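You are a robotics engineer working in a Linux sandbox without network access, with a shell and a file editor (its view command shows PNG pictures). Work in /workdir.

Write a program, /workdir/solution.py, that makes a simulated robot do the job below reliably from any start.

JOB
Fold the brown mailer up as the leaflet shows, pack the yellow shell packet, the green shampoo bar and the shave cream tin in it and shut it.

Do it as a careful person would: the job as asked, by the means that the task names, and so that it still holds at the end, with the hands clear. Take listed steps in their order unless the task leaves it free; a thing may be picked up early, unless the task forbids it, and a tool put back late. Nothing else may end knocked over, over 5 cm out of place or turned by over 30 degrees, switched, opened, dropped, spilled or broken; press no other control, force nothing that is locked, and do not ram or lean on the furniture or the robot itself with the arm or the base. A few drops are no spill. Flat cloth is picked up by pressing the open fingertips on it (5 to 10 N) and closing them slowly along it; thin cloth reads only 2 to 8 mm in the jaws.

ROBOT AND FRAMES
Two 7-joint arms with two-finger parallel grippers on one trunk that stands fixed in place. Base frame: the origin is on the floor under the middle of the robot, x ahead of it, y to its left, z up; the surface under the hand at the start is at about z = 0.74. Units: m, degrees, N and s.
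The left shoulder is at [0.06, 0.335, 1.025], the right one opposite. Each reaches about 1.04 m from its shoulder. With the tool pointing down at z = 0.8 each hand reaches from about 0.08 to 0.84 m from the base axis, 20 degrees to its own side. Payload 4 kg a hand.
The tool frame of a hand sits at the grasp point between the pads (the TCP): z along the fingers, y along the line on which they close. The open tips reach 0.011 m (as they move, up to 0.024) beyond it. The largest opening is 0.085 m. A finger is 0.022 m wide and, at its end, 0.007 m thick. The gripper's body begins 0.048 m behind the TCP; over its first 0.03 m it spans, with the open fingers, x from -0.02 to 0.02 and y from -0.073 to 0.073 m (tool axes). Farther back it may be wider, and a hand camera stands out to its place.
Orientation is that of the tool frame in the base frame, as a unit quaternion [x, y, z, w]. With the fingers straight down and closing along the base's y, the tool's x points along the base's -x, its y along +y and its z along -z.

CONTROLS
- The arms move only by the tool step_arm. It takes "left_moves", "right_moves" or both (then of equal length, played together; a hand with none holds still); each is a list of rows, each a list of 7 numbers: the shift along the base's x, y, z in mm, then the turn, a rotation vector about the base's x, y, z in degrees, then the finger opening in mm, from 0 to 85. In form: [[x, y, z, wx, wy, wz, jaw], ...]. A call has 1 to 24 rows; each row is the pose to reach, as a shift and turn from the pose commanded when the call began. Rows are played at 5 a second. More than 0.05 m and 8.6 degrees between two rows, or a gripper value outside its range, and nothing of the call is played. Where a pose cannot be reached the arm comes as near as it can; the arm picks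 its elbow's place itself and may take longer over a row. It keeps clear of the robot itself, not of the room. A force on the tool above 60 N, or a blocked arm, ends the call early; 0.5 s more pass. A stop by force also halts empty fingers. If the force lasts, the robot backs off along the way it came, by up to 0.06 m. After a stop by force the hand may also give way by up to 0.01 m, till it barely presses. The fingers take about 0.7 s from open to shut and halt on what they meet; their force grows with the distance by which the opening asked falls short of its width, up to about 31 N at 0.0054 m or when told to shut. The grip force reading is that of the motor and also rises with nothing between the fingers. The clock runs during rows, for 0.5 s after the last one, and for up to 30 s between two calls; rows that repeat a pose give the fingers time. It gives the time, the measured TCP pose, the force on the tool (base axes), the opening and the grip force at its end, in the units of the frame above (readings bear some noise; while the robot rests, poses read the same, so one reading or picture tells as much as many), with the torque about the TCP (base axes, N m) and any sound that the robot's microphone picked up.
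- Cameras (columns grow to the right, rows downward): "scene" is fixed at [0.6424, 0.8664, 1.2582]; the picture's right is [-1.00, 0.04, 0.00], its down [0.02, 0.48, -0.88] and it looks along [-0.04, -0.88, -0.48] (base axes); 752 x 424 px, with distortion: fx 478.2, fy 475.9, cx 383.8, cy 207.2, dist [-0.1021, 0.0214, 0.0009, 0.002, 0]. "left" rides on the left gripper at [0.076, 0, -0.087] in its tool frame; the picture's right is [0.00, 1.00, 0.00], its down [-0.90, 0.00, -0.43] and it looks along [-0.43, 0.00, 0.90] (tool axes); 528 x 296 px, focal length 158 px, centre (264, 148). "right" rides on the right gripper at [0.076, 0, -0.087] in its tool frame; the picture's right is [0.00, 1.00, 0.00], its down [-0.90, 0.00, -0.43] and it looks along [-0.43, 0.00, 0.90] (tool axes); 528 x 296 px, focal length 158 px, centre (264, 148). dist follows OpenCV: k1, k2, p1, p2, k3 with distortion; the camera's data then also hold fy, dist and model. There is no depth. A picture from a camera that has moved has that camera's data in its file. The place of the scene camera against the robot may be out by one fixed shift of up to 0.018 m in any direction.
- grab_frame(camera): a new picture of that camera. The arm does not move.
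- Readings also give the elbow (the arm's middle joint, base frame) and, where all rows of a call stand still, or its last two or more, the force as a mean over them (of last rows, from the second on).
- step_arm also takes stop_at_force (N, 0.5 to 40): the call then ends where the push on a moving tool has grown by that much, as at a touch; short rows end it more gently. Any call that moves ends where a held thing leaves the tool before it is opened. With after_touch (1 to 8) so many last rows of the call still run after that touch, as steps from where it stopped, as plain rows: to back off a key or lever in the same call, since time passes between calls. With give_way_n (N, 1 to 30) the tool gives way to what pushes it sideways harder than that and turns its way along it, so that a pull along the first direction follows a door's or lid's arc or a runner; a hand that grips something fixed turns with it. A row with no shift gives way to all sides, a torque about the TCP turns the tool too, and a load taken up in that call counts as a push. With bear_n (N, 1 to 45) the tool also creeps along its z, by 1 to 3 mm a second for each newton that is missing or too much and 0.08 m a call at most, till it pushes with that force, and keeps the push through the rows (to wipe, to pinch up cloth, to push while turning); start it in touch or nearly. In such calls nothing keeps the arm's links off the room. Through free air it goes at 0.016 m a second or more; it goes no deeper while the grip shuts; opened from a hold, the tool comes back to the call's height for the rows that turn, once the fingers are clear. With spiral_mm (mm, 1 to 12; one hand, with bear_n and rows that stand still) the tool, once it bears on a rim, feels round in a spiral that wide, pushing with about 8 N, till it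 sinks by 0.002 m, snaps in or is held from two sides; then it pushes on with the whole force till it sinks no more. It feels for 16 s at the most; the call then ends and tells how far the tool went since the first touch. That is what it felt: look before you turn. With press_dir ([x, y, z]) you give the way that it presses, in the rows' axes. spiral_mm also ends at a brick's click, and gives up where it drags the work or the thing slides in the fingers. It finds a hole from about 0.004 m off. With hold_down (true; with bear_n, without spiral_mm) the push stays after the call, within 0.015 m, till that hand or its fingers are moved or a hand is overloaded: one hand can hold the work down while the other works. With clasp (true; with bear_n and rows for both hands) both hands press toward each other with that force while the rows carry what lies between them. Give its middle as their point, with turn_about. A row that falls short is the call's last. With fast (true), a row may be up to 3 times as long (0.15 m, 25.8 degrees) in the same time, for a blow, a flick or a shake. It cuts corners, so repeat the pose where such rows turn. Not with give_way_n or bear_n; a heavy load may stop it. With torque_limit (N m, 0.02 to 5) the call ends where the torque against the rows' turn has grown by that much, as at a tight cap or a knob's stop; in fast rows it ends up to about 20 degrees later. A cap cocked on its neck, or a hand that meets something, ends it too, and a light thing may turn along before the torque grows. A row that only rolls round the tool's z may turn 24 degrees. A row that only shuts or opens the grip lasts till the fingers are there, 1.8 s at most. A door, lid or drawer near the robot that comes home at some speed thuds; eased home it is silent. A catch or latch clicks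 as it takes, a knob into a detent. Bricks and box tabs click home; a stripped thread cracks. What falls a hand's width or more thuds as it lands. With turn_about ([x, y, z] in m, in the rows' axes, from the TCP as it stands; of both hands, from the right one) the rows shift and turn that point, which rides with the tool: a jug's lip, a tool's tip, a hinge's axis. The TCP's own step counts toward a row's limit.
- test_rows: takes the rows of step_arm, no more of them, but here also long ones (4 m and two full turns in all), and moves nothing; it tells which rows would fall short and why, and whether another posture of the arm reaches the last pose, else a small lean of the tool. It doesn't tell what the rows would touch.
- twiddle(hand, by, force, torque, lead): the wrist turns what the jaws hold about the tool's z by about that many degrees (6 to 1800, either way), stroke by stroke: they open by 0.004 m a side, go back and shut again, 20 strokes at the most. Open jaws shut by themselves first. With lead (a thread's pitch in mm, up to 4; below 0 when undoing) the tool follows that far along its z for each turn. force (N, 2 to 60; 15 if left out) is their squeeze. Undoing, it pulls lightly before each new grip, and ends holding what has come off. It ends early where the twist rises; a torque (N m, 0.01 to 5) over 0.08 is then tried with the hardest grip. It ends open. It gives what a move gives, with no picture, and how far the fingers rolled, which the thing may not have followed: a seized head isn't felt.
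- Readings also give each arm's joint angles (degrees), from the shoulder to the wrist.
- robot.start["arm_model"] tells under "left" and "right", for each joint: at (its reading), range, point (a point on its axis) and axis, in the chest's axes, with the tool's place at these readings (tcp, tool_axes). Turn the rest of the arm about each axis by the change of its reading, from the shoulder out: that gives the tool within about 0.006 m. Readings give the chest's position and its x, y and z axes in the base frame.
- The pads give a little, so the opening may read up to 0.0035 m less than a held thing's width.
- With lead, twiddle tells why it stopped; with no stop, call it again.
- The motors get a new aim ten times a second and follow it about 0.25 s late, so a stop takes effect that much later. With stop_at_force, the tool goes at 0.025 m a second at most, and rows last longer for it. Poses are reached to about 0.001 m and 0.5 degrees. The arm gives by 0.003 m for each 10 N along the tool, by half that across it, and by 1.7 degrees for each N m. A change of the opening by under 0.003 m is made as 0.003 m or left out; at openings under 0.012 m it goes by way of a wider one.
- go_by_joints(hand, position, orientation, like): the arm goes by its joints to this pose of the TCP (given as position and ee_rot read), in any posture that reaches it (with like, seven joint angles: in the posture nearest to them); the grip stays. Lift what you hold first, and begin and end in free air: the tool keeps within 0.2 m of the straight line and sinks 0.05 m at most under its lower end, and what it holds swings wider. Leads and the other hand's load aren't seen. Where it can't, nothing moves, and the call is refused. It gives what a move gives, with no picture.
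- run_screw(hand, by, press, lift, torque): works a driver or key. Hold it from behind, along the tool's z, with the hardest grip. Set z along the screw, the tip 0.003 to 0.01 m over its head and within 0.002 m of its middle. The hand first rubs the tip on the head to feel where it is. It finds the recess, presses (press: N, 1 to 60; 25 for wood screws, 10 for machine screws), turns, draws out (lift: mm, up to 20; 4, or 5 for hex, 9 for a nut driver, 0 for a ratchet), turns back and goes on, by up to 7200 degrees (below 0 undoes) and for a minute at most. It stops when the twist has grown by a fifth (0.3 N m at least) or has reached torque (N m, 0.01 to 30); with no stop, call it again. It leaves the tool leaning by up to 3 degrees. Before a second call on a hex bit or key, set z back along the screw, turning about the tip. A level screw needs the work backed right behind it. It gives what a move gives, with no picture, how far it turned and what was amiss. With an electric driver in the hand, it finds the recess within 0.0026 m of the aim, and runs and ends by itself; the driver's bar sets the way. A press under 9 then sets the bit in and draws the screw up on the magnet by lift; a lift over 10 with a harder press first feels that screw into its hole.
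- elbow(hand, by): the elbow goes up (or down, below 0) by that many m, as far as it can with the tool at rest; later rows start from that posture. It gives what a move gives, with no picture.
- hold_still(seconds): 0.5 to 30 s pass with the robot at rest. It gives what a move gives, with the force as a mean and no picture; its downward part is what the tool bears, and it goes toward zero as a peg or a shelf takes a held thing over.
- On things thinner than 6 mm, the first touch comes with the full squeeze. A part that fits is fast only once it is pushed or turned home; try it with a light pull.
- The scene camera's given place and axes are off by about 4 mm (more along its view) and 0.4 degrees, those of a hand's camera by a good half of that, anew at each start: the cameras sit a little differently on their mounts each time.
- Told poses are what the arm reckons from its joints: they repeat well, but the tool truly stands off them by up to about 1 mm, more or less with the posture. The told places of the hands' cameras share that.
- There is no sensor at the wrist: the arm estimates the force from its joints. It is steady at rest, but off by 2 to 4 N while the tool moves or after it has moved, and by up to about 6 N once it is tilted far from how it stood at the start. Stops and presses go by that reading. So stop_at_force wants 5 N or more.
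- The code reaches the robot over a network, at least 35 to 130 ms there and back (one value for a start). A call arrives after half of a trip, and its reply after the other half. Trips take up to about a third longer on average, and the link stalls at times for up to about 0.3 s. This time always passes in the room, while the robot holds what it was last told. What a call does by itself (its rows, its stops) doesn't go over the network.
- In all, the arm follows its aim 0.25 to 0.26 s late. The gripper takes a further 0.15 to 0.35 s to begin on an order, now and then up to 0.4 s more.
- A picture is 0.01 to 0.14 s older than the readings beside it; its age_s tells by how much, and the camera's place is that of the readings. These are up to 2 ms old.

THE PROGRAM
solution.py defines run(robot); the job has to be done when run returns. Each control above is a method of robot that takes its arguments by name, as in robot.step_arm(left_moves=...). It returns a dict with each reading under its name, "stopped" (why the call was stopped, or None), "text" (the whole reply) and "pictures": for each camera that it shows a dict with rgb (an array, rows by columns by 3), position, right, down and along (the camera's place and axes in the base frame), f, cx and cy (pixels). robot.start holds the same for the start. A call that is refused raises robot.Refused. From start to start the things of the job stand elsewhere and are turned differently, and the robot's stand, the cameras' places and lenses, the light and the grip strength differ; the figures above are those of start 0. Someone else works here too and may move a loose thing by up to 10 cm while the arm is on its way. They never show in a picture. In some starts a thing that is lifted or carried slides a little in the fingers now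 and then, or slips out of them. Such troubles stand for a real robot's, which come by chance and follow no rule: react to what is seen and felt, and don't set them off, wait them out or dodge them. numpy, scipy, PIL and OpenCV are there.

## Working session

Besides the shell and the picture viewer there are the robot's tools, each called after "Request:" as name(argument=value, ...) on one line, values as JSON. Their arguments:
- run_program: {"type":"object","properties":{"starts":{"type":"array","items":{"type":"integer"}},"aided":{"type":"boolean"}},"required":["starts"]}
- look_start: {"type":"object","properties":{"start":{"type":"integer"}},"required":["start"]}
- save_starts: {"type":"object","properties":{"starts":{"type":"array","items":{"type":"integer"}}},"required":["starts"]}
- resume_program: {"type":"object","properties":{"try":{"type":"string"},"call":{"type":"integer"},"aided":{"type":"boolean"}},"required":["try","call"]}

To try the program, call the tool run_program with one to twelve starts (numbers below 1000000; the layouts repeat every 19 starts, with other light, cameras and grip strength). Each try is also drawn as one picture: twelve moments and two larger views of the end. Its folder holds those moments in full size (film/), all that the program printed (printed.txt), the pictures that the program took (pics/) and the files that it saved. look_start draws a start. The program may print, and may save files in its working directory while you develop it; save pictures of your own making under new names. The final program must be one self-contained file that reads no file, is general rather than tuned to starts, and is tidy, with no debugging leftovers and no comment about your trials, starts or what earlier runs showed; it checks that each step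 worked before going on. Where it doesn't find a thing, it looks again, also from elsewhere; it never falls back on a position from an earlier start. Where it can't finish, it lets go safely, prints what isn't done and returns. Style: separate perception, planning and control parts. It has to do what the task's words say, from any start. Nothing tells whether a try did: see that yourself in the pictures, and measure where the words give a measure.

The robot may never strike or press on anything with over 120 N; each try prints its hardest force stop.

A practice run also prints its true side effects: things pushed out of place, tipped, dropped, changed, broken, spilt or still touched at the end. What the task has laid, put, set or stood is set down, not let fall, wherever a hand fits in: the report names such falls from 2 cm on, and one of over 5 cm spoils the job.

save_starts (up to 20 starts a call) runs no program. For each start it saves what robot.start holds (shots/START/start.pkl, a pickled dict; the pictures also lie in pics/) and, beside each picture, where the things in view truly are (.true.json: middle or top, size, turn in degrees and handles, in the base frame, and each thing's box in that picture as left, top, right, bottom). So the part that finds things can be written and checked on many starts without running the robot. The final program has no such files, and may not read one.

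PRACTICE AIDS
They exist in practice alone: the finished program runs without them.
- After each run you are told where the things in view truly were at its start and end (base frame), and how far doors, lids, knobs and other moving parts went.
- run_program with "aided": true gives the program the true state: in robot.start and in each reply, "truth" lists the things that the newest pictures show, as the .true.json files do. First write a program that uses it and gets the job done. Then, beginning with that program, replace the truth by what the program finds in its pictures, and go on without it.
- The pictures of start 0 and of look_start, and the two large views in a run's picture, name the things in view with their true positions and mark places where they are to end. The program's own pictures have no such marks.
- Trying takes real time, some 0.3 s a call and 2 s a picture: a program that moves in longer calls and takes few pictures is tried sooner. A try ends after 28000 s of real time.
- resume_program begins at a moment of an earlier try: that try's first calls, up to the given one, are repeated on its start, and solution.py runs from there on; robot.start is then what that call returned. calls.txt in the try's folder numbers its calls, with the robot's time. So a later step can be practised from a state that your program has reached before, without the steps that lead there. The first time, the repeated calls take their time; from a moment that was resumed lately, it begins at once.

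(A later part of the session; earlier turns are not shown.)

```bash
cd /workdir; cat src/40_control.py src/50_job.py
```

```text
# ======================================================================================
# Control
# ======================================================================================

class Failure(Exception):
    """A step did not work."""


class OutOfReach(Failure):
    """An arm has fallen well short of a pose."""


class Dropped(Failure):
    """What the fingers carried has left them."""


Tool = namedtuple('Tool', 'position axes jaw')


def between(start, end, speed, turn):
    """How many rows lie between two tool poses."""
    length = max(np.linalg.norm(end.position - start.position) / speed,
                 np.linalg.norm(turn_between(start.axes, end.axes)) / turn)
    return max(1, int(np.ceil(length - 1e-6)))


def blend(start, end, count):
    rotation = turn_between(start.axes, end.axes)
    return [Tool(start.position + t * (end.position - start.position), turned(t * rotation) @ start.axes,
                 start.jaw + t * (end.jaw - start.jaw)) for t in np.arange(1, count + 1) / count]


class Arm:
    """One arm's kinematics, to foresee where its elbow goes and to know what it hides."""

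    def __init__(self, model, chest, side):
        self.side = side
        self.zero, self.range = np.array(model['at']), np.array(model['range'])
        self.points, self.tcp = (1000 * (np.array(model[key]) + chest) for key in ('point', 'tcp'))
        self.joint_axes = np.array([unit(axis) for axis in model['axis']])
        self.tool = Rotation.from_matrix(np.array(model['tool_axes']).T).as_matrix()

    def forward(self, joints):
        """The TCP, the tool's axes, a point on each joint and the Jacobian (lengths in 0.3 m)."""
        axes, origin, points, directions = np.eye(3), np.zeros(3), [], []
        for point, axis, angle in zip(self.points, self.joint_axes, joints - self.zero):
            points.append(axes @ point + origin)
            directions.append(axes @ axis)
            step = rot(axis, angle)
            axes, origin = axes @ step, origin + axes @ (point - step @ point)
        tcp, points, directions = axes @ self.tcp + origin, np.array(points), np.array(directions)
        return tcp, axes @ self.tool, points, np.hstack([np.cross(directions, tcp - points) / 300, directions]).T

    def follow(self, joints, position, axes):
        """The joints after the shortest way to a tool pose."""
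        for _ in range(8):
            tcp, tool, _, jacobian = self.forward(joints)
            error = np.r_[np.degrees((position - tcp) / 300), turn_between(tool, axes)]
            if np.linalg.norm(error) < 0.05:
                break
            step = jacobian.T @ np.linalg.solve(jacobian @ jacobian.T + 1e-4 * np.eye(6), error)
            joints = np.clip(joints + step * min(1, 12 / np.abs(step).max()), *self.range.T)
        return joints

    def raised(self, joints):
        """The joints with the elbow at its highest and the tool where it is."""
        position, axes = self.forward(joints)[:2]
        for _ in range(40):
            _, _, points, jacobian = self.forward(joints)
            idle = np.linalg.svd(jacobian)[2][-1]
            rise = idle[:3] @ np.cross(jacobian[3:, :3].T, points[3] - points[:3])[:, 2]
            if abs(rise) < 6:
                break
            joints = self.follow(joints + idle * np.clip(rise / 10, -4, 4), position, axes)
        return joints

    def strain(self, joints):
        """Grows as a joint nears its limit, the wrist straightens, or the elbow sinks or swings out or in."""
        shoulder, elbow, wrist = self.forward(joints)[2][[1, 3, 5]]
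        out = -self.side * elbow[1] - max(abs(shoulder[1]), -self.side * wrist[1])
        inward = self.side * unit(np.cross(Z, wrist - shoulder)) @ (elbow - shoulder)
        margin = np.minimum(joints - self.range[:, 0], self.range[:, 1] - joints)
        excess = [(out - (35 if self.side > 0 else 135)) / 50, min(inward - 155, 215 - abs(elbow[1])) / 50,
                  (TABLE + 220 - elbow[2]) / 50, (22 - abs(joints[5])) / 12, *(1 - margin / 15)]
        return np.maximum(excess, 0).sum()

    def trail(self, joints, tools):
        """The joints at the start and after each tool pose."""
        return list(accumulate(tools, lambda last, tool: self.follow(last, tool.position, tool.axes), initial=joints))

    def when_to_raise(self, joints, tools):
        """After how many of the tool poses raising the elbow eases the way most; after all if it gains nothing."""
        def cost(trail):
            return sum(max(self.strain(joints) - 0.2, 0) ** 2 for joints in trail[1:])
        trail = self.trail(joints, tools)
        costs = {len(tools): 0.7 * cost(trail) - 0.1}
        if costs[len(tools)] > 0:
            for index in range(0, len(tools), 2):
                costs[index] = cost(trail[:index + 1]) + cost(self.trail(self.raised(trail[index]), tools[index:]))
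                if max(map(self.strain, trail[index + 1:index + 3])) > max(self.strain(joints), 0.4):
                    break
        return min(costs, key=costs.get)


class Hands:
    """Moves the two hands along poses given in some body's frame, and keeps the last readings."""

    ROWS = 24

    def __init__(self, robot):
        self.robot, self.reading = robot, robot.start
        chest = np.array(robot.start['chest position'])
        self.arms = {hand: Arm(robot.start['arm_model'][hand], chest, sx) for sx, hand in SIDE.items()}
        self.aim = {hand: self.measured(hand, min(self.width(hand), 85)) for hand in self.arms}
        self.clicks = 0
        self.carrying = False

    def call(self, name, **arguments):
        self.reading = getattr(self.robot, name)(**arguments)
        self.clicks += sum(heard.count('click') for heard in re.findall(r'heard:.*', self.reading['text']))

    def measured(self, hand, jaw):
        return Tool(1000 * np.array(self.reading[f'{hand}_position']),
                    Rotation.from_quat(self.reading[f'{hand}_ee_rot']).as_matrix(), jaw)

    def width(self, hand):
        return 1000 * self.reading[f'{hand}_gripper_width']

    def force(self, hand):
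        return np.array(self.reading[f'{hand}_wrist_force'])

    def joints(self, hand):
        return np.array(self.reading[f'{hand}_joint angles'], float)

    def pose(self, frame, hand):
        """The pose last asked of a hand."""
        position, axes, jaw = self.aim[hand]
        return Pose(frame.to_own(position + axes[:, 2] * tip_beyond_tcp(jaw)), frame.axes.T @ axes, jaw)

    def tip(self, frame, hand):
        """Where the fingertips are."""
        position, axes, width = self.measured(hand, self.width(hand))
        return frame.to_own(position + axes[:, 2] * tip_beyond_tcp(width))

    def picture(self, hand):
        return self.robot.grab_frame(camera=hand)['pictures'][hand]

    def blockers(self, hand):
        """Balls (centre, radius) that cover what of the robot may show in a hand's camera."""
        balls = []
        for name, arm in self.arms.items():
            position, axes, jaw = self.measured(name, self.width(name))
            parts = [(0, y * (jaw / 2 + 6), tip_beyond_tcp(jaw) - z, 15) for y in (-1, 1) for z in (8, 26)]
            if name != hand:
                parts += [(0, y * (jaw / 2 + 12), -45, 27) for y in (-1, 1)] + [(82, 0, -103, 28), (50, 0, -155, 55)]
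                parts += [(0, 0, z, 55) for z in range(-100, -360, -50)]
                elbow, _, wrist = arm.forward(self.joints(name))[2][3:6]
                balls += [(point, 60) for point in np.linspace(elbow, wrist, 7)]
            balls += [(position + axes @ part[:3], part[3]) for part in np.array(parts)]
        return balls

    @staticmethod
    def tool(frame, pose):
        axes = frame.axes @ pose.axes
        return Tool(frame.to_base(pose.point) - axes @ (pose.offset + Z * tip_beyond_tcp(pose.jaw)), axes, pose.jaw)

    def move(self, frame, paths, speed=40, turn=8, **options):
        """Takes the hands through their lists of poses in step. Tells whether a touch ended it."""
        rows, last = {hand: [] for hand in paths}, dict(self.aim)
        for index in range(max(map(len, paths.values()))):
            goals = {hand: self.tool(frame, poses[min(index, len(poses) - 1)]) for hand, poses in paths.items()}
            count = max(between(last[hand], goal, speed, turn) for hand, goal in goals.items())
            for hand, goal in goals.items():
                rows[hand] += blend(last[hand], goal, count)
            last = goals
        return self.play(rows, options)

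    def travel(self, frame, paths, speed=40):
        """A move that ends at rest in free air, where the aim is brought in line with the readings."""
        length = max(map(len, paths.values())) + 2
        self.move(frame, {hand: poses + poses[-1:] * (length - len(poses)) for hand, poses in paths.items()}, speed)
        for hand in paths:
            self.aim[hand] = self.measured(hand, self.aim[hand].jaw)

    def play(self, rows, options):
        """Sends rows in calls of the length allowed, and goes on where a flap's slip stopped one."""
        stalls = 0
        while any(rows.values()):
            count = min(self.ROWS, *map(len, rows.values()))
            if not options:
                count = self.mind_elbows(rows, count)
            moves = {f'{hand}_moves': [self.row(hand, tool) for tool in tools[:count]] for hand, tools in rows.items()}
            self.call('step_arm', **moves, **options)
            stop, short = self.reading['stopped'], 'out of reach' in self.reading['text']
            slipped = bool(stop) and 'left the tool' in stop
            if stop:
                row = re.search(r'row (\d+)', self.reading['text'])
                count = int(np.clip(int(row.group(1)) - 2 * slipped, 0, count)) if row else 0
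            for hand, tools in rows.items():
                wanted = self.aim[hand] = tools[count - 1] if count else self.aim[hand]
                if stop or short or 'bear_n' in options:
                    position, axes, jaw = self.measured(hand, wanted.jaw)
                    give = (axes.T @ self.force(hand)) * (0.15, 0.15, 0.3) * ('bear_n' in options)
                    self.aim[hand] = Tool(position - axes @ give, axes, jaw)
                if short and not stop and between(self.aim[hand], wanted, 25, 8) > 1:
                    raise OutOfReach('a pose is out of reach')
            if slipped and self.carrying:
                raise Dropped('it slipped out of the fingers')
            if stop and not slipped and 'stop_at_force' in options:
                return True
            stalls += bool(stop)
            if stop and (not slipped or stalls > 6):
                raise Failure(f'the arm was stopped ({stop})')
            rows = {hand: tools[count:] for hand, tools in rows.items()}
            if any(rows.values()):
                gap = max(between(self.aim[hand], tools[0], 45, 8.3) for hand, tools in rows.items())
                rows = {hand: blend(self.aim[hand], tools[0], gap) + tools[1:] for hand, tools in rows.items()}
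        return False

    def row(self, hand, tool):
        aim = self.aim[hand]
        return np.r_[tool.position - aim.position, turn_between(aim.axes, tool.axes), np.clip(tool.jaw, 0, 85)].tolist()

    def mind_elbows(self, rows, count):
        """How many rows can be played before an elbow has to go up; one that has to now is raised."""
        for hand in rows:
            safe = self.arms[hand].when_to_raise(self.joints(hand), rows[hand][:count])
            if safe == 0:
                self.call('elbow', hand=hand, by=0.4)
                safe = self.arms[hand].when_to_raise(self.joints(hand), rows[hand][:count]) or count
            count = safe
        return count

    def wrist_flipped(self, hand):
        return self.joints(hand)[5] < 0

    def take_posture(self, frame, hand, pose):
        tool = self.tool(frame, pose._replace(jaw=self.aim[hand].jaw))
        self.call('go_by_joints', hand=hand, position=(tool.position / 1000).tolist(),
                  orientation=Rotation.from_matrix(tool.axes).as_quat().tolist(), like=ARM_POSTURE)
        self.aim[hand] = tool

    def bear(self, frame, hand, force, rows, direction=-Z, **options):
        """Pushes with a force for so many rows."""
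        self.move(frame, {hand: [self.pose(frame, hand)] * rows}, bear_n=force,
                  press_dir=(frame.axes @ unit(direction)).tolist(), **options)

    def touch_down(self, frame, hand, depth):
        return self.move(frame, {hand: [shifted(self.pose(frame, hand), 0, 0, -depth)]}, stop_at_force=6)

    def hold_down(self, frame, hand, force):
        """Presses on what lies under the fingertips and stays so, without pushing it sideways."""
        unloaded = self.force(hand)
        if not self.touch_down(frame, hand, 30):
            raise Failure('there is nothing under the fingertips')
        self.bear(frame, hand, force, 3, hold_down=True)
        ease = (frame.axes.T @ (self.force(hand) - unloaded)) * (0.6, 0.8, 0)
        poses = [shifted(self.pose(frame, hand), *(share * ease)) for share in (0.5, 1, 1, 1)]
        self.move(frame, {hand: poses}, bear_n=force, press_dir=[0, 0, -1], hold_down=True)

    def wait(self, seconds):
        self.call('hold_still', seconds=seconds)


# ======================================================================================
# The job
# ======================================================================================

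BASE = Body({}, None)


def ear(sx, sy):
    return f'{SIDE[sx]} {END[sy]} ear'


class Job:
    """The leaflet's steps. One hand holds the mailer down while the other folds.

    Each step does what is left of it, so that it can be begun anew after a mishap.
    """

    def __init__(self, robot):
        self.hands = Hands(robot)
        self.cameras = {hand: Camera(robot.start['pictures'][hand]) for hand in self.hands.arms}
        self.first_views = [self.view(hand, robot.start['pictures'][hand]) for hand in self.cameras]
        self.mailer = self.board = self.table_edge = None
        self.holds = {}
        self.unsure = set()
        self.packed = []

    def steps(self):
        return [('find the mailer and the goods', self.survey),
                ('slide the mailer to where both hands reach it', self.square_up),
                ('fold the front wall up', self.fold_front),
                ('fold the back wall up', self.fold_back),
                ('crease both walls', self.crease_walls),
                *((f'fold the {SIDE[sx]} ears in', partial(self.fold_ears, sx)) for sx in (1, -1)),
                *((f'roll the {SIDE[sx]} wall over', partial(self.close_side, sx)) for sx in (1, -1)),
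                *((f'pack the {good.name}', partial(self.pack, good)) for good in GOODS),
                ('fold the tuck flap in', self.fold_tuck),
                *((f'fold the {SIDE[sx]} wing in', partial(self.fold_wing, sx)) for sx in (-1, 1)),
                ('shut the lid', self.shut)]

    # ---- Shared moves and looks ----
< truncated lines 307-466 >
...ver(8))
            self.drag(grips, places)
            self.hands.travel(BASE, over(140))
            self.look(leeway=np.inf)
        raise Failure('the mailer does not slide into place')

    def centre(self, sx):
        """Drags the box to the work place, if need be: by its floor, or by its rim once goods are in it."""
        hand = SIDE[sx]
        for _ in range(3):
            goal = self.off_place()
            if goal is None:
                return
            place = self.mailer.copy(zip(PLACE, goal))
            self.stand_by(-sx, distance=240 + max(0, -sx * self.mailer.to_own(place.origin)[0]))
            if hand not in self.holds:
                self.stand_by(sx, outward(sx))
                self.hold(hand, (rim_hold if self.packed else floor_hold)(sx), 10)
            self.drag([hand], [place])
            self.release(hand)
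            self.look(leeway=np.inf)

    def drag(self, hands, places):
        """The fingertips press lightly on the mailer and take it along, a little farther for the arms' give."""
        self.hands.move(BASE, {hand: [self.hands.pose(BASE, hand)] * 5 for hand in hands}, bear_n=10)
        paths = {}
        for hand in hands:
            spot, here = self.hands.pose(self.mailer, hand).point, self.hands.pose(BASE, hand)
            points = [BASE.to_own(place.to_base(spot)) for place in places]
            points += [points[-1] + 5 * unit(points[-1] - here.point)] * 2
            paths[hand] = [here._replace(point=point) for point in points]
        self.hands.move(BASE, paths, 10, bear_n=10, press_dir=[0, 0, -1])
        self.mailer = places[-1]

    # ---- Front and back wall ----

    def fold_front(self):
        self.slide_blank()
        holder = at(5, 25, 12, down(90, 20, 90), 85)
        self.travel(left=[shifted(holder, -60, 20, 110)], right=[at(170, -130, 110, down(90), 30)])
        self.hold('left', [shifted(holder, 0, 20, 100), shifted(holder, 0, 10, 40), holder])
        if self.angle('front') < 30:
            self.raise_flap('right', 'front', 60, raise_front, (7, 9, 5.5, 8))
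        else:
            ready = push_front(self.angle('front') - 12)
            self.travel(right=[shifted(ready, 0, -25, 60), shifted(ready, 0, -25, 0)])
        self.move(right=[push_front(angle) for angle in (75, 90, 105, 120, 135)])
        self.move(right=[push_front(angle) for angle in (140, 145, 150, 154, 158)])
        self.hands.wait(4)
        self.travel(right=[push_front(angle) for angle in (140, 120, 100, 75)] + [at(60, -110, 100, before_front(20))])
        self.expect({'front': 86, ear(-1, -1): -20, ear(1, -1): -20})
        self.look('front')
        if self.angle('front') < 60:
            raise Failure('the front wall does not stay up')

    def fold_back(self):
        """Lifts the back wall by the tuck flap's edge, which leaves the lid's own creases unbent."""
        self.release('left')
        self.slide_blank()
        if self.angle('back') > 30:
            return
        on_floor = at(0, 0, 12, down(90, 20, 270), 85)
        self.travel(left=[at(-110, 230, 90, down(0), 16)], right=[at(60, -110, 110, on_floor.axes, 85)])
        self.hold('right', [shifted(on_floor, 20, -40, 98), shifted(on_floor, 0, -32, 78), on_floor], 35)
        self.raise_flap('left', 'back', 50, raise_back, (4.5, 6, 3.5, 7))
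        self.move(turn=5, left=[carry_back(angle) for angle in (65, 80, 88)])
        self.travel(left=[carry_back(angle) for angle in (75, 60, 42)])
        self.expect({'back': 40, 'lid': 2})
        self.look('back')
        if self.angle('back') < 30:
            raise Failure('the back wall does not stay up')

    def crease_walls(self):
        self.release('right')
        self.unsure = {'back', 'front'}
        on_flap = at(200, 0, 12, down(0, 20, 0), 85)
        self.hold('right', [shifted(on_flap, 20, -30, 110), shifted(on_flap, 0, -15, 60), on_flap])
        start = self.angle('back')
        if np.linalg.norm(self.hands.tip(self.mailer, 'left') - carry_back(start).point) > 50:
            self.travel(left=[shifted(carry_back(start), -30, 0, 0), shifted(carry_back(start - 6), -30, 0, 0),
                              carry_back(start - 6)])
        self.move(left=[carry_back(angle) for angle in (55, 70, 85, 100, 118) if angle > start]
                  + [push_end(1, 120, -55, 200), push_end(1, 120)])
        self.crease(1)
        behind, before = push_end(1, 0).axes, push_end(-1, 0).axes
        self.move(left=[push_end(1, 60, -30), at(-30, 120, 55, behind), at(-200, 120, 60, behind),
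                        at(-205, 0, 90, before), at(-60, -95, 95, before)]
                  + [push_end(-1, angle, radius=62) for angle in (66, 85, 100, 112)])
        self.crease(-1)
        self.travel(left=[at(-30, -85, 100, before), at(-190, -60, 100, before)])
        self.expect({'front': 98, 'back': 98, 'lid': -6, **{ear(sx, sy): -44 for sx in SIDE for sy in END}})
        self.stand_by(-1)
        self.look('front', 'back')
        if min(self.angle('front'), self.angle('back')) < 75:
            raise Failure('the front or back wall does not stay up')
        self.stand_by(-1, 180)
        self.hold('left', floor_hold(-1))
        self.expect({wall: min(self.angle(wall), 90) for wall in END.values()})
        self.stand_by(1)

    def crease(self, sy):
        """Presses a wall far over, so that it springs back no farther than upright."""
        self.move(left=[push_end(sy, angle) for angle in (120, 128, 135, 140, 146)])
        for _ in range(3):
            self.hands.bear(self.mailer, 'left', 28, 18, (0, -0.36 * sy, -0.93))
        self.move(left=[push_end(sy, angle) for angle in (150, 135, 120, 100, 80)])

    # ---- Ears and side walls ----

    def fold_ears(self, sx):
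        """The holding hand also keeps the walls from leaning in, where the ears would dig into the card."""
        hand, ears = SIDE[sx], {ear(sx, sy): sy for sy in (1, -1)}
        self.hold_box(-sx, floor_hold(-sx))
        self.unsure = set(ears)
        self.travel(**{hand: ear_lookout(sx)})
        self.look(*ears)
        for _ in range(3):
            for name, sy in ears.items():
                if self.angle(name) < 60:
                    way_in, stroke, way_out = fold_ear(sx, sy, self.angle(name))
                    self.travel(**{hand: way_in})
                    self.move(**{hand: stroke})
                    self.hands.wait(3)
                    self.move(**{hand: way_out})
                    self.expect({name: 86, END[sy]: 86})
            self.travel(**{hand: ear_lookout(sx)[-1:]})
            self.look(*ears)
            if min(map(self.angle, ears)) >= 60:
                return
        raise Failure(f'the {hand} ears do not stay in')

    def close_side(self, sx):
        hand = SIDE[sx]
        wall, strip, inner = (f'{hand} {name}' for name in ('wall', 'strip', 'inner wall'))
        self.hold_box(-sx, floor_hold(-sx))
        self.unsure = {wall}
        if self.angle(f'{SIDE[-sx]} wall') < 70 and self.angle(wall) < 70:
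            self.travel(**{hand: ear_lookout(sx)[:2] + right_end(sx, 1) + right_end(sx, -1)})
            self.expect(dict.fromkeys(END.values(), 89))
        clicks = self.hands.clicks
        if self.angle(inner) < 30:
            self.raise_side(sx)
            self.play(hand, roll_over(sx))
        else:
            way_in, stroke = retake_roll(sx, self.angle(wall))
            self.travel(**{hand: way_in})
            self.play(hand, [stroke])
        self.expect({wall: 48, strip: 43, inner: 62})
        self.play(hand, [roll_down(sx)] + lock_tabs(sx))
        self.travel(**{hand: over_strip(sx)})
        for force in (22, 32):
            self.hands.bear(self.mailer, hand, force, 14)
            if self.hands.clicks > clicks:
                self.expect({wall: 90, strip: 92, inner: 87, ear(sx, -1): 90, ear(sx, 1): 90, 'front': 88, 'back': 88})
                break
        self.travel(**{hand: [at(93 * sx, -10, 90, astride(sx)), at(115 * sx, -25, 100, astride(sx, 15))]})
        self.stand_by(sx)
        self.look(wall)
        if self.angle(wall) < 85 or self.angle(strip) < 70:
            raise Failure(f'the tabs of the {hand} wall do not click in')

    def raise_side(self, sx):
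        hand, wall = SIDE[sx], f'{SIDE[sx]} wall'
        if self.angle(wall) < 15:
            self.raise_flap(hand, wall, 55, partial(raise_side, sx), (6, 8, 4.5, 7))
        else:
            ready = push_side(sx, self.angle(wall) - 5, 130)
            self.travel(**{hand: [shifted(ready, 45 * sx, 0, 30), shifted(ready, 45 * sx, 0, 0), ready]})
        steps = ((55, 120), (65, 100), (75, 70), (85, 60), (92, 60))
        self.move(**{hand: [push_side(sx, *step) for step in steps]})
        self.hands.wait(2)

    # ---- Packing ----

    def pack(self, good):
        self.unsure = set()
        self.centre(1)
        self.stand_by(-1, jaw=85)
        self.stand_by(1, 180, 85)
        for _ in range(5):
            body = self.locate(good)
            try:
                if self.is_inside(body) or (self.pick(good, body) and self.stow(good)):
                    return self.packed.append(good)
            except Dropped:
                self.hands.carrying = False
                here = self.hands.pose(self.mailer, 'right')
                self.travel(right=[Pose(vec(*here.point[:2], 130), here.axes, 70)])
        raise Failure(f'the {good.name} cannot be picked up')

    def is_inside(self, body):
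        return (np.abs(self.mailer.to_own(body.origin)[:2]) < (90, 57)).all()

    def locate(self, good):
        """Looks for a good over the board, then on the way to the mailer and in it."""
        board = self.mailer.to_own(self.board.origin)
        for x, y, _ in (board, board / 2, (0, -20, 0)):
            self.travel(right=[at(x + 30, y, 170, down(180), 85)])
            body = find_good(good, [self.view('right')], TABLE + BOARD.thickness)
            if body:
                return body
        raise Failure(f'the {good.name} is not in sight')

    def pick(self, good, body):
        def over(z, jaw=good.width + 14):
            return Pose(self.mailer.to_own(body.origin) + Z * z, down(grasp_azimuth(good, body, self.mailer)), jaw)
        for height in (100, 40):
            self.travel(right=[over(height, 85)])
            body = find_good(good, [self.view('right')], body.state['z'], body.origin, 40)
            if body is None:
                return False
        self.travel(right=[over(30)])
        self.move(15, right=[over(3)])
        grip = good.width - 3
        self.move(right=[over(3, good.width + 6)] + [over(3, grip)] * 4)
        self.hands.carrying = True
        self.move(30, right=[over(22, grip), over(100, grip)])
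        return True

    def stow(self, good):
        """Sets the good down in the middle of the mailer, on those that are in it."""
        axes, grip = down(270), good.width - 3
        pile = CARD + sum(other.height for other in self.packed)
        here = self.hands.pose(self.mailer, 'right')
        halfway = (azimuth_of(here.axes[:, 0]) % 360 + 225) / 2
        self.move(30, right=[at(*(here.point + vec(210, -30, 115)) / 2, down(halfway), grip),
                             at(210, -30, 115, down(225), grip)])
        self.look(leeway=np.inf)
        self.move(30, right=[at(80, -20, 115, axes, grip), at(0, -8, 115, axes, grip), at(0, 0, 85, axes, grip)])
        self.move(15, right=[at(0, 0, pile + 14, axes, grip), at(0, 4, pile + 9, axes, grip)])
        self.hands.move(self.mailer, {'right': [at(0, 4, pile - 3, axes, grip)]}, 3, stop_at_force=6)
        self.hands.carrying = False
        here = self.hands.pose(self.mailer, 'right')
        wide = here._replace(jaw=good.width + 10)
        out = [here._replace(jaw=good.width + 4), wide, wide, shifted(wide, 0, -2, 20), at(0, -8, 115, axes, wide.jaw)]
        self.hands.travel(self.mailer, {'right': out}, 25)
        self.move(right=[at(80, -20, 120, axes, 85), at(210, -30, 130, down(200), 85)])
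        return True

    # ---- The lid ----

    def fold_tuck(self):
        self.unsure = {'lid', 'tuck'}
        self.hold_box(1, rim_hold(1), 25)
        self.travel(left=[at(-220, 30, 200, down(180, 50, 180), 40), grip_tuck(self.angle('lid'), 0, 170, 40)])
        self.look('lid')
        lid = self.angle('lid')
        self.travel(left=[grip_tuck(lid, 0, 100, 40)])
        self.move(left=[grip_tuck(lid, 0, 56, jaw) for jaw in (40, 20, 0, 0, 0, 0)])
        self.move(turn=6, left=[grip_tuck(lid, angle, 56, 0) for angle in range(0, 121, 15)])
        self.hands.wait(2)
        self.move(left=[grip_tuck(lid, angle, 56, 0) for angle in (120, 103, 87, 70)]
                  + [grip_tuck(lid, 70, reach, 35) for reach in (56, 56, 56, 56, 100, 170)])
        self.expect({'tuck': 67})

    def fold_wing(self, sx):
        hand = SIDE[sx]
        self.unsure = {'lid', f'{hand} wing'}
        self.hold_box(-sx, rim_hold(-sx), 25)
        self.travel(**{hand: [shifted(fold_wing(sx, self.angle('lid'))[0], 60 * sx, 0, 15)]})
        self.look('lid', 'tuck')
        ready, strokes, way_out = fold_wing(sx, self.angle('lid'))
        self.travel(**{hand: [ready]})
        self.play(hand, strokes)
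        self.hands.wait(4)
        self.play(hand, [way_out])
        self.expect({f'{hand} wing': 97})
        self.look(f'{hand} wing')

    def shut(self):
        self.unsure = {'lid', 'tuck'}
        self.hold_box(-1, rim_hold(-1), 25)
        ready = shut_lid(self.angle('lid'), self.angle('tuck'))[0]
        self.travel(right=[at(200, 40, 230, down(0, 30, 0), 62), shifted(ready, 100, 0, 15)])
        self.look('lid', 'tuck')
        ready, strokes = shut_lid(self.angle('lid'), self.angle('tuck'))
        self.travel(right=[shifted(ready, 0, 0, 15), ready])
        self.play('right', strokes)
        self.hands.bear(self.mailer, 'right', 15, 12)
        self.move(8, right=[shifted(self.hands.pose(self.mailer, 'right'), 0, 0, 40)])
        self.travel(right=[at(120, -80, 150, down(0), 85)])
        self.release('left')
        self.expect({'lid': 90, 'tuck': 88})
        self.look('lid')
        if self.angle('lid') < 84:
            raise Failure('the lid does not stay shut')


def attempt(job, name, step, refusal):
    """Does a step; after a mishap, looks afresh and takes it up again. Tells whether it got done."""
    for repeat in range(3):
        try:
            if repeat:
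                job.regroup()
            step()
            return True
        except (Failure, refusal) as error:
            print(f'Trying to {name}: {error}.')
    return False


def run(robot):
    job = Job(robot)
    todo = job.steps()
    while todo and attempt(job, *todo[0], robot.Refused):
        todo.pop(0)
    if not todo:
        print('The mailer is folded, packed and shut.')
        return
    print('Not done: ' + '; '.join(name for name, _ in todo) + '.')
    try:
        job.let_go()
    except (Failure, robot.Refused) as error:
        print(f'The hands could not be drawn clear: {error}.')
```

```bash
cd /workdir; sed -n 40,205p src/50_job.py
```

```text
                ('shut the lid', self.shut)]

    # ---- Shared moves and looks ----

    def move(self, speed=40, turn=8, **paths):
        self.hands.move(self.mailer, paths, speed, turn)

    def travel(self, **paths):
        self.hands.travel(self.mailer, paths)

    def play(self, hand, strokes):
        for poses, speed, turn in strokes:
            self.hands.move(self.mailer, {hand: poses}, speed, turn)

    def view(self, hand, picture=None):
        return View(picture or self.hands.picture(hand), self.cameras[hand], self.hands.blockers(hand))

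    def views(self):
        return [self.view(hand) for hand in self.cameras]

    def angle(self, hinge):
        return self.mailer.state[hinge]

    def expect(self, angles):
        self.mailer = self.mailer.copy(angles)

    def look(self, *doubtful, leeway=20):
        """Finds the mailer again, and the angles of the hinges in doubt wherever they stand."""
        before, fit = self.mailer, track_mailer(self.mailer, self.views(), doubtful)
        if fit.agreement < 0.35 or fit.count < 15:
            raise Failure('the mailer cannot be made out')
        self.mailer = fit.body
        if np.linalg.norm(self.mailer.origin - before.origin) > leeway:
            raise Failure('the mailer has moved')

    def stand_by(self, sx, azimuth=90, jaw=14, distance=240):
        """Brings a hand upright beside the mailer, turning it the way round that its wrist allows."""
        hand = SIDE[sx]
        self.release(hand)
        start = 90 + wrap(azimuth_of(self.hands.pose(self.mailer, hand).axes[:, 0]) - 90)
        self.travel(**{hand: [beside(sx, start, jaw, distance)]})
        if self.hands.wrist_flipped(hand):
            start = 90
            self.travel(**{hand: [shifted(self.hands.pose(self.mailer, hand), 40 * sx, -10, 130)]})
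            self.hands.take_posture(self.mailer, hand, shifted(beside(sx, start, jaw, distance), 40 * sx, -10, 130))
        self.travel(**{hand: [beside(sx, angle, jaw, distance) for angle in ((start + azimuth) / 2, azimuth)]})

    def hold(self, hand, route, force=30):
        """Presses the mailer to the table under the end of a route, whose second pose is still above it."""
        self.travel(**{hand: route[:2]})
        self.look()
        self.holds[hand] = route
        if self.hands.move(self.mailer, {hand: route[1:]}, stop_at_force=15):
            raise Failure('something is in the way of the holding hand')
        self.hands.hold_down(self.mailer, hand, force)

    def release(self, hand):
        if hand in self.holds:
            self.travel(**{hand: self.holds.pop(hand)[::-1]})

    def hold_box(self, sx, route, force=30):
        """The hand of one side holds the box at the work place, and the other stands by."""
        self.centre(sx)
        if SIDE[sx] not in self.holds:
            self.stand_by(-sx)
            self.stand_by(sx, outward(sx))
            self.hold(SIDE[sx], route, force)

    def raise_flap(self, hand, hinge, angle, plan, overlaps):
        """Pries a flat flap up, with another overlap each time it slips off."""
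        self.unsure = {hinge}
        for overlap in overlaps:
            ready, strokes = plan(overlap)
            self.travel(**{hand: [shifted(ready, 0, 0, 50)]})
            self.look()
            self.travel(**{hand: [shifted(ready, 0, 0, 20), ready]})
            self.play(hand, strokes)
            self.expect({hinge: angle - 6})
            self.look(hinge)
            if self.angle(hinge) > angle - 20:
                return
            self.move(**{hand: [shifted(self.hands.pose(self.mailer, hand), 0, 0, 30)]})
        raise Failure(f'the {hinge} panel does not lift')

    def let_go(self):
        """Sets down what is carried, and draws both hands back and up."""
        if self.hands.carrying:
            self.hands.carrying = False
            self.hands.touch_down(BASE, 'right', 150)
        self.holds = {}
        for sx, hand in SIDE.items():
            here = self.hands.pose(BASE, hand)
            loose = here._replace(jaw=min(self.hands.width(hand) + 10, 85))
            self.hands.move(BASE, {hand: [loose] * 3})
            if here.point[2] < 260:
                with suppress(OutOfReach):
                    self.hands.move(BASE, {hand: [shifted(loose, *(-70 * here.axes[:, 2]))]}, 20)
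                here = self.hands.pose(BASE, hand)
                toward_middle = np.clip(vec(480, -200 * sx, 0) - here.point, -40, 40) * (1, 0, 0)
                with suppress(OutOfReach):
                    self.hands.move(BASE, {hand: [shifted(here, *toward_middle + Z * max(130 - here.point[2], 30))]}, 20)

    def regroup(self):
        """After a mishap: clears the hands and takes a fresh look at the mailer from above."""
        self.let_go()
        if self.mailer:
            for sx in SIDE:
                self.stand_by(sx, jaw=85)
            self.travel(**{hand: [at(200 * sx, -70, 210, down(90 + 45 * sx), 85)] for sx, hand in SIDE.items()})
            self.look(*self.unsure, leeway=np.inf)

    # ---- Getting ready ----

    def survey(self):
        for hand, pose in lookout(0).items():
            self.hands.take_posture(BASE, hand, pose)
        for attempt in range(3):
            self.hands.travel(BASE, {hand: [pose] for hand, pose in lookout(attempt).items()})
            views = self.views()
            blank = find_blank(views)
            views += self.first_views
            if blank:
                blank = refine(blank, views, PLACE, self.cameras.values()).body
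                self.board, self.table_edge = find_board(views), find_table_edge(views)
                if self.board:
                    self.mailer = blank
                    return
        raise Failure('the mailer or the goods are not in sight')

    def off_place(self):
        """The work place, if the mailer is too far from it."""
        goal = work_place(self.mailer, self.board, self.table_edge)
        x, y, yaw = vec(*(self.angle(name) for name in PLACE)) - goal
        return goal if abs(x) > 13 or not -9 < y < 16 or abs(wrap(yaw)) > 4 else None

    def square_up(self):
        """Slides the blank into place; views of it from all round show how each camera sits on its hand."""
        self.slide_blank()
        views = []
        for azimuth, x in ((180, 150), (0, 240)):
            self.travel(left=[at(-190, 20, 130, down(90), 85), at(-x, 20, 110, down(azimuth), 85)],
                        right=[at(190, 0, 130, down(90), 85), at(x, 0, 110, down(180 - azimuth), 85)])
            self.look()
            views += self.views()
        self.mailer = refine(self.mailer, views, PLACE, self.cameras.values()).body

    def slide_blank(self):
        """Drags the blank to the work place under the fingertips of both hands."""
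        def over(z):
            return {hand: [Pose(BASE.to_own(self.mailer.to_base(spot + Z * z)), down(0), 0)]
                    for hand, spot in grips.items()}
        for _ in range(7):
            goal = self.off_place()
            if goal is None:
                return
            places, grips = slide_stretch(self.mailer, goal, self.board, self.table_edge)
            if not grips:
                break
            for hand in grips:
                self.release(hand)
            self.hands.travel(BASE, over(120))
            self.look()
            self.hands.travel(BASE, over(8))
            self.drag(grips, places)
            self.hands.travel(BASE, over(140))
            self.look(leeway=np.inf)
```

```bash
cd /workdir; cat src/20_perception.py
```

```text
# ======================================================================================
# Perception
# ======================================================================================

BALL = np.array([rot(Z, turn) @ rot(Y, tilt) @ X for turn in range(0, 360, 30) for tilt in range(-75, 90, 30)])
MOUNT = tuple(f'mount {axis}' for axis in ('x', 'y', 'z', 'rx', 'ry', 'rz'))


def ramp(value, low, high):
    return np.clip((value - low) / (high - low), 0, 1)


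class Camera:
    """What is learnt about one camera: its colour cast and how far it sits off its told place."""

    def __init__(self, picture):
        rgb = picture['rgb'].reshape(-1, 3).astype(float)
        rgb = rgb[(rgb.min(1) > 90) & (rgb.max(1) < 245)]
        chroma = np.log(rgb[:, :2] / rgb[:, 1:])
        grey = np.median(chroma[np.abs(chroma).sum(1) < 0.3], axis=0)
        for radius in (0.08, 0.05, 0.03):
            grey = np.median(chroma[np.linalg.norm(chroma - grey, axis=1) < radius], axis=0)
        self.gain = np.exp([-grey[0], 0, grey[1]]).astype(np.float32)
        self.state = dict.fromkeys(MOUNT, 0.0)


class View:
    """One picture: its projection, and maps of how far each pixel has each colour of interest."""

    NEAR = 15.0

    def __init__(self, picture, camera, blockers=()):
        self.camera = camera
        self.position = 1000 * np.asarray(picture['position'])
        self.told_axes = np.column_stack([picture[k] for k in ('right', 'down', 'along')])
        self.focal = picture['f']
        self.centre = vec(picture['cx'], picture['cy']) - 0.5
        self.height, self.width = picture['rgb'].shape[:2]
        self.remount()
        rgb = cv2.GaussianBlur(picture['rgb'].astype(np.float32), (0, 0), 0.6) * camera.gain + 6
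        red, green, blue = rgb.transpose(2, 0, 1)
        warm, yellow = np.log(red / green), np.log(green / blue)
        tan = yellow + 0.5 * warm
        plain = (np.abs(warm) < 0.07) & (np.abs(yellow) < 0.1)
        grey = np.percentile(green[plain], 75) if plain.any() else 160.0
        dark = (green < 0.47 * max(grey, 140)) & (cv2.blur(tan, (3, 3)) < 0.13)
        self.known = ~self.robot_mask(dark, blockers)
        self.light = green / grey
        self.shade = {
            'card': np.minimum(tan, 0.45) / 0.3 * ramp(warm, 0.0, 0.05),
            'yellow': ramp(yellow - warm, 0.08, 0.5) * ramp(warm, -0.06, 0.0),
            'green': ramp(-warm, 0.0, 0.2) * ramp(yellow, 0.04, 0.14),
            'white': cv2.morphologyEx(ramp(self.light, 0.7, 1.5) * ramp(np.hypot(warm, yellow), 0.2, 0.1),
                                      cv2.MORPH_CLOSE, np.ones((5, 5), np.uint8)),
            'board': ramp(self.light, 0.85, 0.6) * ramp(warm, 0.03, 0.1)}
        self._votes = {}

    def robot_mask(self, dark, blockers):
        """Where the robot hides the scene: the balls given, and what is dark and joins them or the gripper."""
        blocked = np.zeros(dark.shape, np.uint8)
        for centre, radius in blockers:
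            ball = self.to_camera(centre) + radius * BALL
            pixels = self.to_pixels(ball[ball[:, 2] > self.NEAR])
            if len(pixels) > 2:
                cv2.fillConvexPoly(blocked, cv2.convexHull(np.round(pixels).astype(np.int32)), 1)
        labels = cv2.connectedComponents(blocked | dark)[1]
        robot = np.isin(labels, np.union1d(labels[-1], labels[blocked > 0])) & (labels > 0)
        return cv2.dilate(robot.astype(np.uint8), np.ones((3, 3), np.uint8)) > 0

    def remount(self):
        mount = vec(*self.camera.state.values())
        self.origin = self.position + self.told_axes @ mount[:3]
        self.axes = self.told_axes @ turned(mount[3:])

    def to_camera(self, points):
        return (np.asarray(points, float) - self.origin) @ self.axes

    def to_pixels(self, points):
        return points[..., :2] / np.maximum(points[..., 2:], 1.0) * self.focal + self.centre

    def project(self, points):
        return self.to_pixels(self.to_camera(points))

    def read(self, image, pixels):
        """Values of an image at pixels (rows of points), 0 outside it."""
        return cv2.remap(image.astype(np.float32), pixels.astype(np.float32), None, cv2.INTER_LINEAR)

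    def in_front(self, polygon):
        """The part of a polygon in camera coordinates that lies before the lens."""
        kept = []
        for a, b in zip(polygon, np.roll(polygon, -1, 0)):
            if a[2] >= self.NEAR:
                kept.append(a)
            if (a[2] >= self.NEAR) != (b[2] >= self.NEAR):
                kept.append(a + (b - a) * (self.NEAR - a[2]) / (b[2] - a[2]))
        return np.array(kept).reshape(-1, 3)

    def silhouette(self, body, scale):
        """The body's mask in this picture, enlarged by scale."""
        mask = np.zeros((int(self.height * scale), int(self.width * scale)), np.uint8)
        for corners in body.corners():
            points = self.to_camera(corners)
            count = len(points) // 2
            faces = [points[:count], points[count:]]
            if scale > 1 or len(body.slabs) == 1:
                faces += [points[[i, (i + 1) % count, count + (i + 1) % count, count + i]] for i in range(count)]
            for face in faces:
                if face[:, 2].min() < self.NEAR:
                    face = self.in_front(face)
                if len(face):
                    pixels = (self.to_pixels(face) + 0.5) * scale - 0.5
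                    cv2.fillPoly(mask, [np.round(pixels * 8).astype(np.int32)], 1, shift=3)
        return mask

    def votes(self, colour, scale):
        """Per pixel: 1 for that colour, -1 for any other, 0 where the robot hides the scene."""
        if (colour, scale) not in self._votes:
            votes = (2 * ramp(self.shade[colour], 0.45, 0.75) - 1) * self.known
            size = (int(self.width * scale), int(self.height * scale))
            self._votes[colour, scale] = cv2.resize(votes.astype(np.float32), size, interpolation=cv2.INTER_AREA)
        return self._votes[colour, scale]


def coverage(body, views, scale=0.5):
    """Pixels of the body's colour inside its silhouettes, less those of other colours."""
    return sum(float(view.votes(body.colour, scale)[view.silhouette(body, scale) > 0].sum())
               for view in views) / scale ** 2


def climb(body, views, steps, rounds=4, scale=0.25):
    """Pattern search for the best coverage over the named parts of the state."""
    best = coverage(body, views, scale)
    for level in range(rounds):
        improved = True
        while improved:
            improved = False
            for name, step in steps.items():
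                for sign in (1, -1):
                    trial = body.copy({name: body.state[name] + sign * step / 2 ** level})
                    score = coverage(trial, views, scale)
                    if score > best + 1:
                        body, best, improved = trial, score, True
    return best, body


def scan(body, views, name, angles, expected):
    """The angle of one hinge that explains the pictures best; the expected one where they do not tell."""
    return max([expected, *angles], key=lambda angle: coverage(body.copy({name: angle}), views)
               - 4 * min(abs(angle - expected), 30))


class Outline:
    """Points of a body that lie on its silhouette in one view, matched to the picture's edges."""

    def __init__(self, body, view, search):
        self.view = view
        slabs = body.slabs.values()
        self.slab = np.concatenate([[i] * len(slab.samples) for i, slab in enumerate(slabs)])
        self.local = np.vstack([slab.samples for slab in slabs])
        along, outward = (np.vstack([getattr(slab, k) for slab in slabs]) for k in ('along', 'outward'))
        points = self.placed(body)
        pixels = view.project(points)
        tangent = view.project(self.placed(body, along)) - pixels
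        length = np.linalg.norm(tangent, axis=1, keepdims=True)
        normal = tangent[:, ::-1] * (1, -1) / np.maximum(length, 1e-6)
        normal *= np.sign(((view.project(self.placed(body, outward)) - pixels) * normal).sum(1, keepdims=True))
        keep = (view.to_camera(points)[:, 2] > 2 * view.NEAR) & (length[:, 0] > 0.15)

        def across(offsets):
            return pixels[:, None] + normal[:, None] * np.asarray(offsets, float)[:, None]
        filled = view.read(view.silhouette(body, 3), (across([-3, -1.5, 0.6, 2, 4]) + 0.5) * 3 - 0.5)
        keep &= (filled[:, :2].min(1) > 0.9) & (filled[:, 2:].max(1) < 0.3)
        keep &= view.read(view.known, across([-3, -1, 1, 3])).min(1) > 0.99

        offsets = np.arange(-search - 2, search + 2.25, 0.5)
        profile = view.read(view.shade[body.colour], across(offsets)) / body.state['level']
        profile[view.read(view.known, across(offsets)) < 0.99] = np.nan
        windows = np.lib.stride_tricks.sliding_window_view(profile, 9, axis=1)
        inside, outside = windows[..., :4].mean(2), windows[..., 5:].mean(2)
        drop = np.nan_to_num((inside - outside) * (inside > 0.55))
        best = np.clip((drop * (1 - 0.3 * np.abs(offsets[4:-4]) / search)).argmax(1), 1, drop.shape[1] - 2)
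        before, peak, after = (drop[np.arange(len(best)), best + i] for i in (-1, 0, 1))
        shift = np.clip(0.5 * (before - after) / np.minimum(before - 2 * peak + after, -1e-6), -1, 1)
        self.slab, self.local, self.normal = self.slab[keep], self.local[keep], normal[keep]
        self.found = (peak > 0.22)[keep]
        self.target = (pixels + normal * (offsets[best + 4] + 0.5 * shift)[:, None])[keep]

    def placed(self, body, shift=0.0):
        frames = list(body.frames().values())[1:]
        axes, origins = (np.array([frame[i] for frame in frames])[self.slab] for i in (0, 1))
        return np.einsum('nij,nj->ni', axes, self.local + shift) + origins

    def misfit(self, body):
        self.view.remount()
        return ((self.view.project(self.placed(body)) - self.target) * self.normal).sum(1)


Fit = namedtuple('Fit', 'body agreement count spread')


def refine(body, views, spreads, cameras=(), searches=(7, 5, 3, 2)):
    """Fits the named parts of the body's state, and the cameras' mounts, to the silhouette edges.

    spreads says how far each part may be off. The result tells what share of the expected edge
    points the pictures confirm, how many these are and how well each part is determined.
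    """
    body = body.copy()
    free = [(body.state, name, spread, body.state[name]) for name, spread in spreads.items()]
    for camera in cameras:
        free += [(camera.state, name, spread, 0.0) for name, spread in zip(MOUNT, (2.5, 2.5, 3, 0.3, 0.3, 0.3))]
    stiffness = np.diag([entry[2] ** -2.0 for entry in free])
    for search in searches:
        outlines = [Outline(body, view, search) for view in views]
        found = np.concatenate([outline.found for outline in outlines])

        def misfit():
            return np.concatenate([outline.misfit(body) for outline in outlines])
        error, slopes = misfit(), []
        for state, name, _, _ in free:
            state[name] += 0.05
            slopes.append((misfit() - error) / 0.05)
            state[name] -= 0.05
        slopes = np.array(slopes).T
        drift = vec(*(state[name] - prior for state, name, _, prior in free))
        step = np.zeros(len(free))
        for width in search * vec(1, 0.6, 0.4, 0.3, 0.25):
            weight = found / (1 + ((error + slopes @ step) / width) ** 2) ** 2 / 1.5
            information = slopes.T @ (slopes * weight[:, None]) + stiffness
            step = -np.linalg.solve(information, slopes.T @ (weight * error) + stiffness @ drift)
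        for (state, name, _, _), change in zip(free, step):
            state[name] += change
        error = misfit()
    confirmed = int((found & (np.abs(error) < 1.3)).sum())
    spread = dict(zip(spreads, np.sqrt(np.diag(np.linalg.inv(information)))))
    return Fit(body, confirmed / max(len(found), 1), confirmed, spread)


class Plan:
    """The pictures laid out on a level plane, as seen from above."""

    CELL = 3.0
    LOW, HIGH = vec(100, -650), vec(950, 700)

    def __init__(self, views, height):
        xs, ys = (np.arange(low, high, self.CELL) for low, high in zip(self.LOW, self.HIGH))
        self.points = np.stack([*np.meshgrid(xs, ys, indexing='ij'), np.full((len(xs), len(ys)), height)], -1)
        self.seen = []
        for view in views:
            local = view.to_camera(self.points)
            pixels = view.to_pixels(local)
            weight = view.read(view.known, pixels) * (local[..., 2] > view.NEAR)
            self.seen.append((view, pixels, weight * (300 / np.linalg.norm(local, axis=-1)) ** 4))

    def mean(self, image_of):
        """The mean of a map over the views that show each cell, the nearest counting most."""
        total = sum(weight for _, _, weight in self.seen)
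        return sum(weight * view.read(image_of(view), pixels)
                   for view, pixels, weight in self.seen) / np.maximum(total, 1e-6)

    def place(self, index):
        return self.LOW + self.CELL * np.asarray(index, float)

    def distance(self, point):
        return np.linalg.norm(self.points[..., :2] - point[:2], axis=-1)

    def match(self, image, body, yaws, allowed=True):
        """The flat body where the image is brightest in it and darkest around it, and that contrast."""
        outlines = [slab.outline for slab in body.slabs.values()]
        half = int(np.linalg.norm(np.vstack(outlines), axis=1).max() / self.CELL) + 6
        padded = np.pad(image.astype(np.float32), half)
        best = (-np.inf,)
        for yaw in yaws:
            stamp = np.zeros((2 * half + 1,) * 2, np.float32)
            for outline in outlines:
                cells = (outline @ rot(Z, yaw)[:2, :2].T / self.CELL + half)[:, ::-1]
                cv2.fillPoly(stamp, [np.round(cells).astype(np.int32)], 1.0)
            ring = cv2.dilate(stamp, np.ones((9, 9), np.uint8)) - cv2.dilate(stamp, np.ones((3, 3), np.uint8))
            score = cv2.matchTemplate(padded, stamp / stamp.sum() - ring / ring.sum(), cv2.TM_CCORR) * allowed
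            index = np.unravel_index(score.argmax(), score.shape)
            best = max(best, (float(score[index]), *self.place(index), yaw))
        return best[0], body.copy(zip(PLACE, best[1:]))


PLACE = {'x': 15, 'y': 15, 'yaw': 8}


def find_blank(views):
    plan = Plan(views, TABLE + CARD)
    card = plan.mean(lambda view: view.votes('card', 1)) / 2
    contrast, blank = plan.match(card, Body(mailer_panels(), 'card'), range(-180, 180, 4))
    fit = refine(blank, views, PLACE)
    return fit.body if contrast > 0.35 and fit.agreement > 0.4 else None


def hinge_range(name):
    low, high = (-60, 110) if 'ear' in name else (-20, 100) if name == 'lid' else (0, 125)
    return np.arange(low, high + 1, 6.0)


def search_mailer(mailer, views):
    """The mailer, in its known shape, where it covers the most card within a hand's length."""
    offsets = np.arange(-120, 121, 30)
    moved = [mailer.copy({'x': mailer.state['x'] + x, 'y': mailer.state['y'] + y}) for x in offsets for y in offsets]
    moved.sort(key=lambda body: -coverage(body, views, 0.25))
    return max((climb(body, views, {'x': 16, 'y': 16, 'yaw': 12}) for body in moved[:3]), key=lambda best: best[0])[1]


def track_mailer(mailer, views, doubtful):
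    """Fits the mailer anew. The doubtful hinges may stand far from where they are believed to."""
    def fitted(body):
        for name in doubtful:
            body = body.copy({name: scan(body, views, name, hinge_range(name), body.state[name])})
        free = {name: 5 for name in body.slabs if body.state[name] or name in doubtful}
        return refine(body, views, {**PLACE, **free})
    fit = fitted(mailer)
    if fit.agreement < 0.6:
        elsewhere = fitted(search_mailer(mailer, views))
        if elsewhere.agreement > fit.agreement + 0.1 and elsewhere.count > fit.count:
            return elsewhere
    return fit


def find_table_edge(views):
    """The x at which the dark floor gives way to the table top."""
    plan = Plan(views, TABLE)
    light = plan.mean(lambda view: np.minimum(view.light, 1.0))
    card = plan.mean(lambda view: view.votes('card', 1)) > 0
    step = (light[4:] - light[:-4]) * (light[:-4] > 0.05) * ~card[4:]
    ahead = plan.points[2:-2, 0, 0]
    return ahead[np.argmax(np.clip(step, 0, 0.3)[:, np.abs(plan.points[0, :, 1]) < 400].sum(1) * (ahead < 480))]


def good_body(good, floor, **state):
    """What shows of a good in its own colour: all of it, or only the label on a tin's lid."""
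    shown = 0.5 if good.round else good.height
    return Body({'good': Slab(good.outline, shown)}, good.colour, z=floor + good.height - shown, **state)


def fit_good(good, body, views, rise=0.01, searches=(5, 3, 2)):
    """Fits a good's place, and its height within rise, to its edges; None if the pictures do not bear it out."""
    fit = refine(body, views, {'x': 10, 'y': 10, 'z': rise, 'yaw': 0.01 if good.round else 10}, searches=searches)
    return fit.body if fit.agreement > 0.5 and fit.count >= 10 else None


def find_good(good, views, floor, near=None, radius=0.0):
    """A good that lies flat at the height floor, and within radius of near if that is given."""
    plan = Plan(views, floor + good.height)
    image = plan.mean(lambda view: view.shade[good.colour])
    yaws = [0] if good.round else range(-90, 90, 6)
    contrast, body = plan.match(image, good_body(good, floor), yaws, near is None or plan.distance(near) < radius)
    body.state['level'] = min(1.2 * image[plan.distance(body.origin) < 18].mean(), 1.0)
    return fit_good(good, body, views) if contrast > 0.22 else None


def find_board(views):
    """The dark board under the coloured goods, which count as part of it."""
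    floor = TABLE + BOARD.thickness
    lying = [body for body in (find_good(good, views, floor) for good in GOODS[:2]) if body]
    if not lying:
        return None
    plan = Plan(views, floor)
    image = plan.mean(lambda view: np.max([view.shade[colour] for colour in ('board', 'yellow', 'green')], 0))
    contrast, board = plan.match(image, Body({'board': BOARD}, 'board'), range(-90, 90, 3),
                                 plan.distance(lying[-1].origin) < 120)
    return board if contrast > 0.3 else None
```

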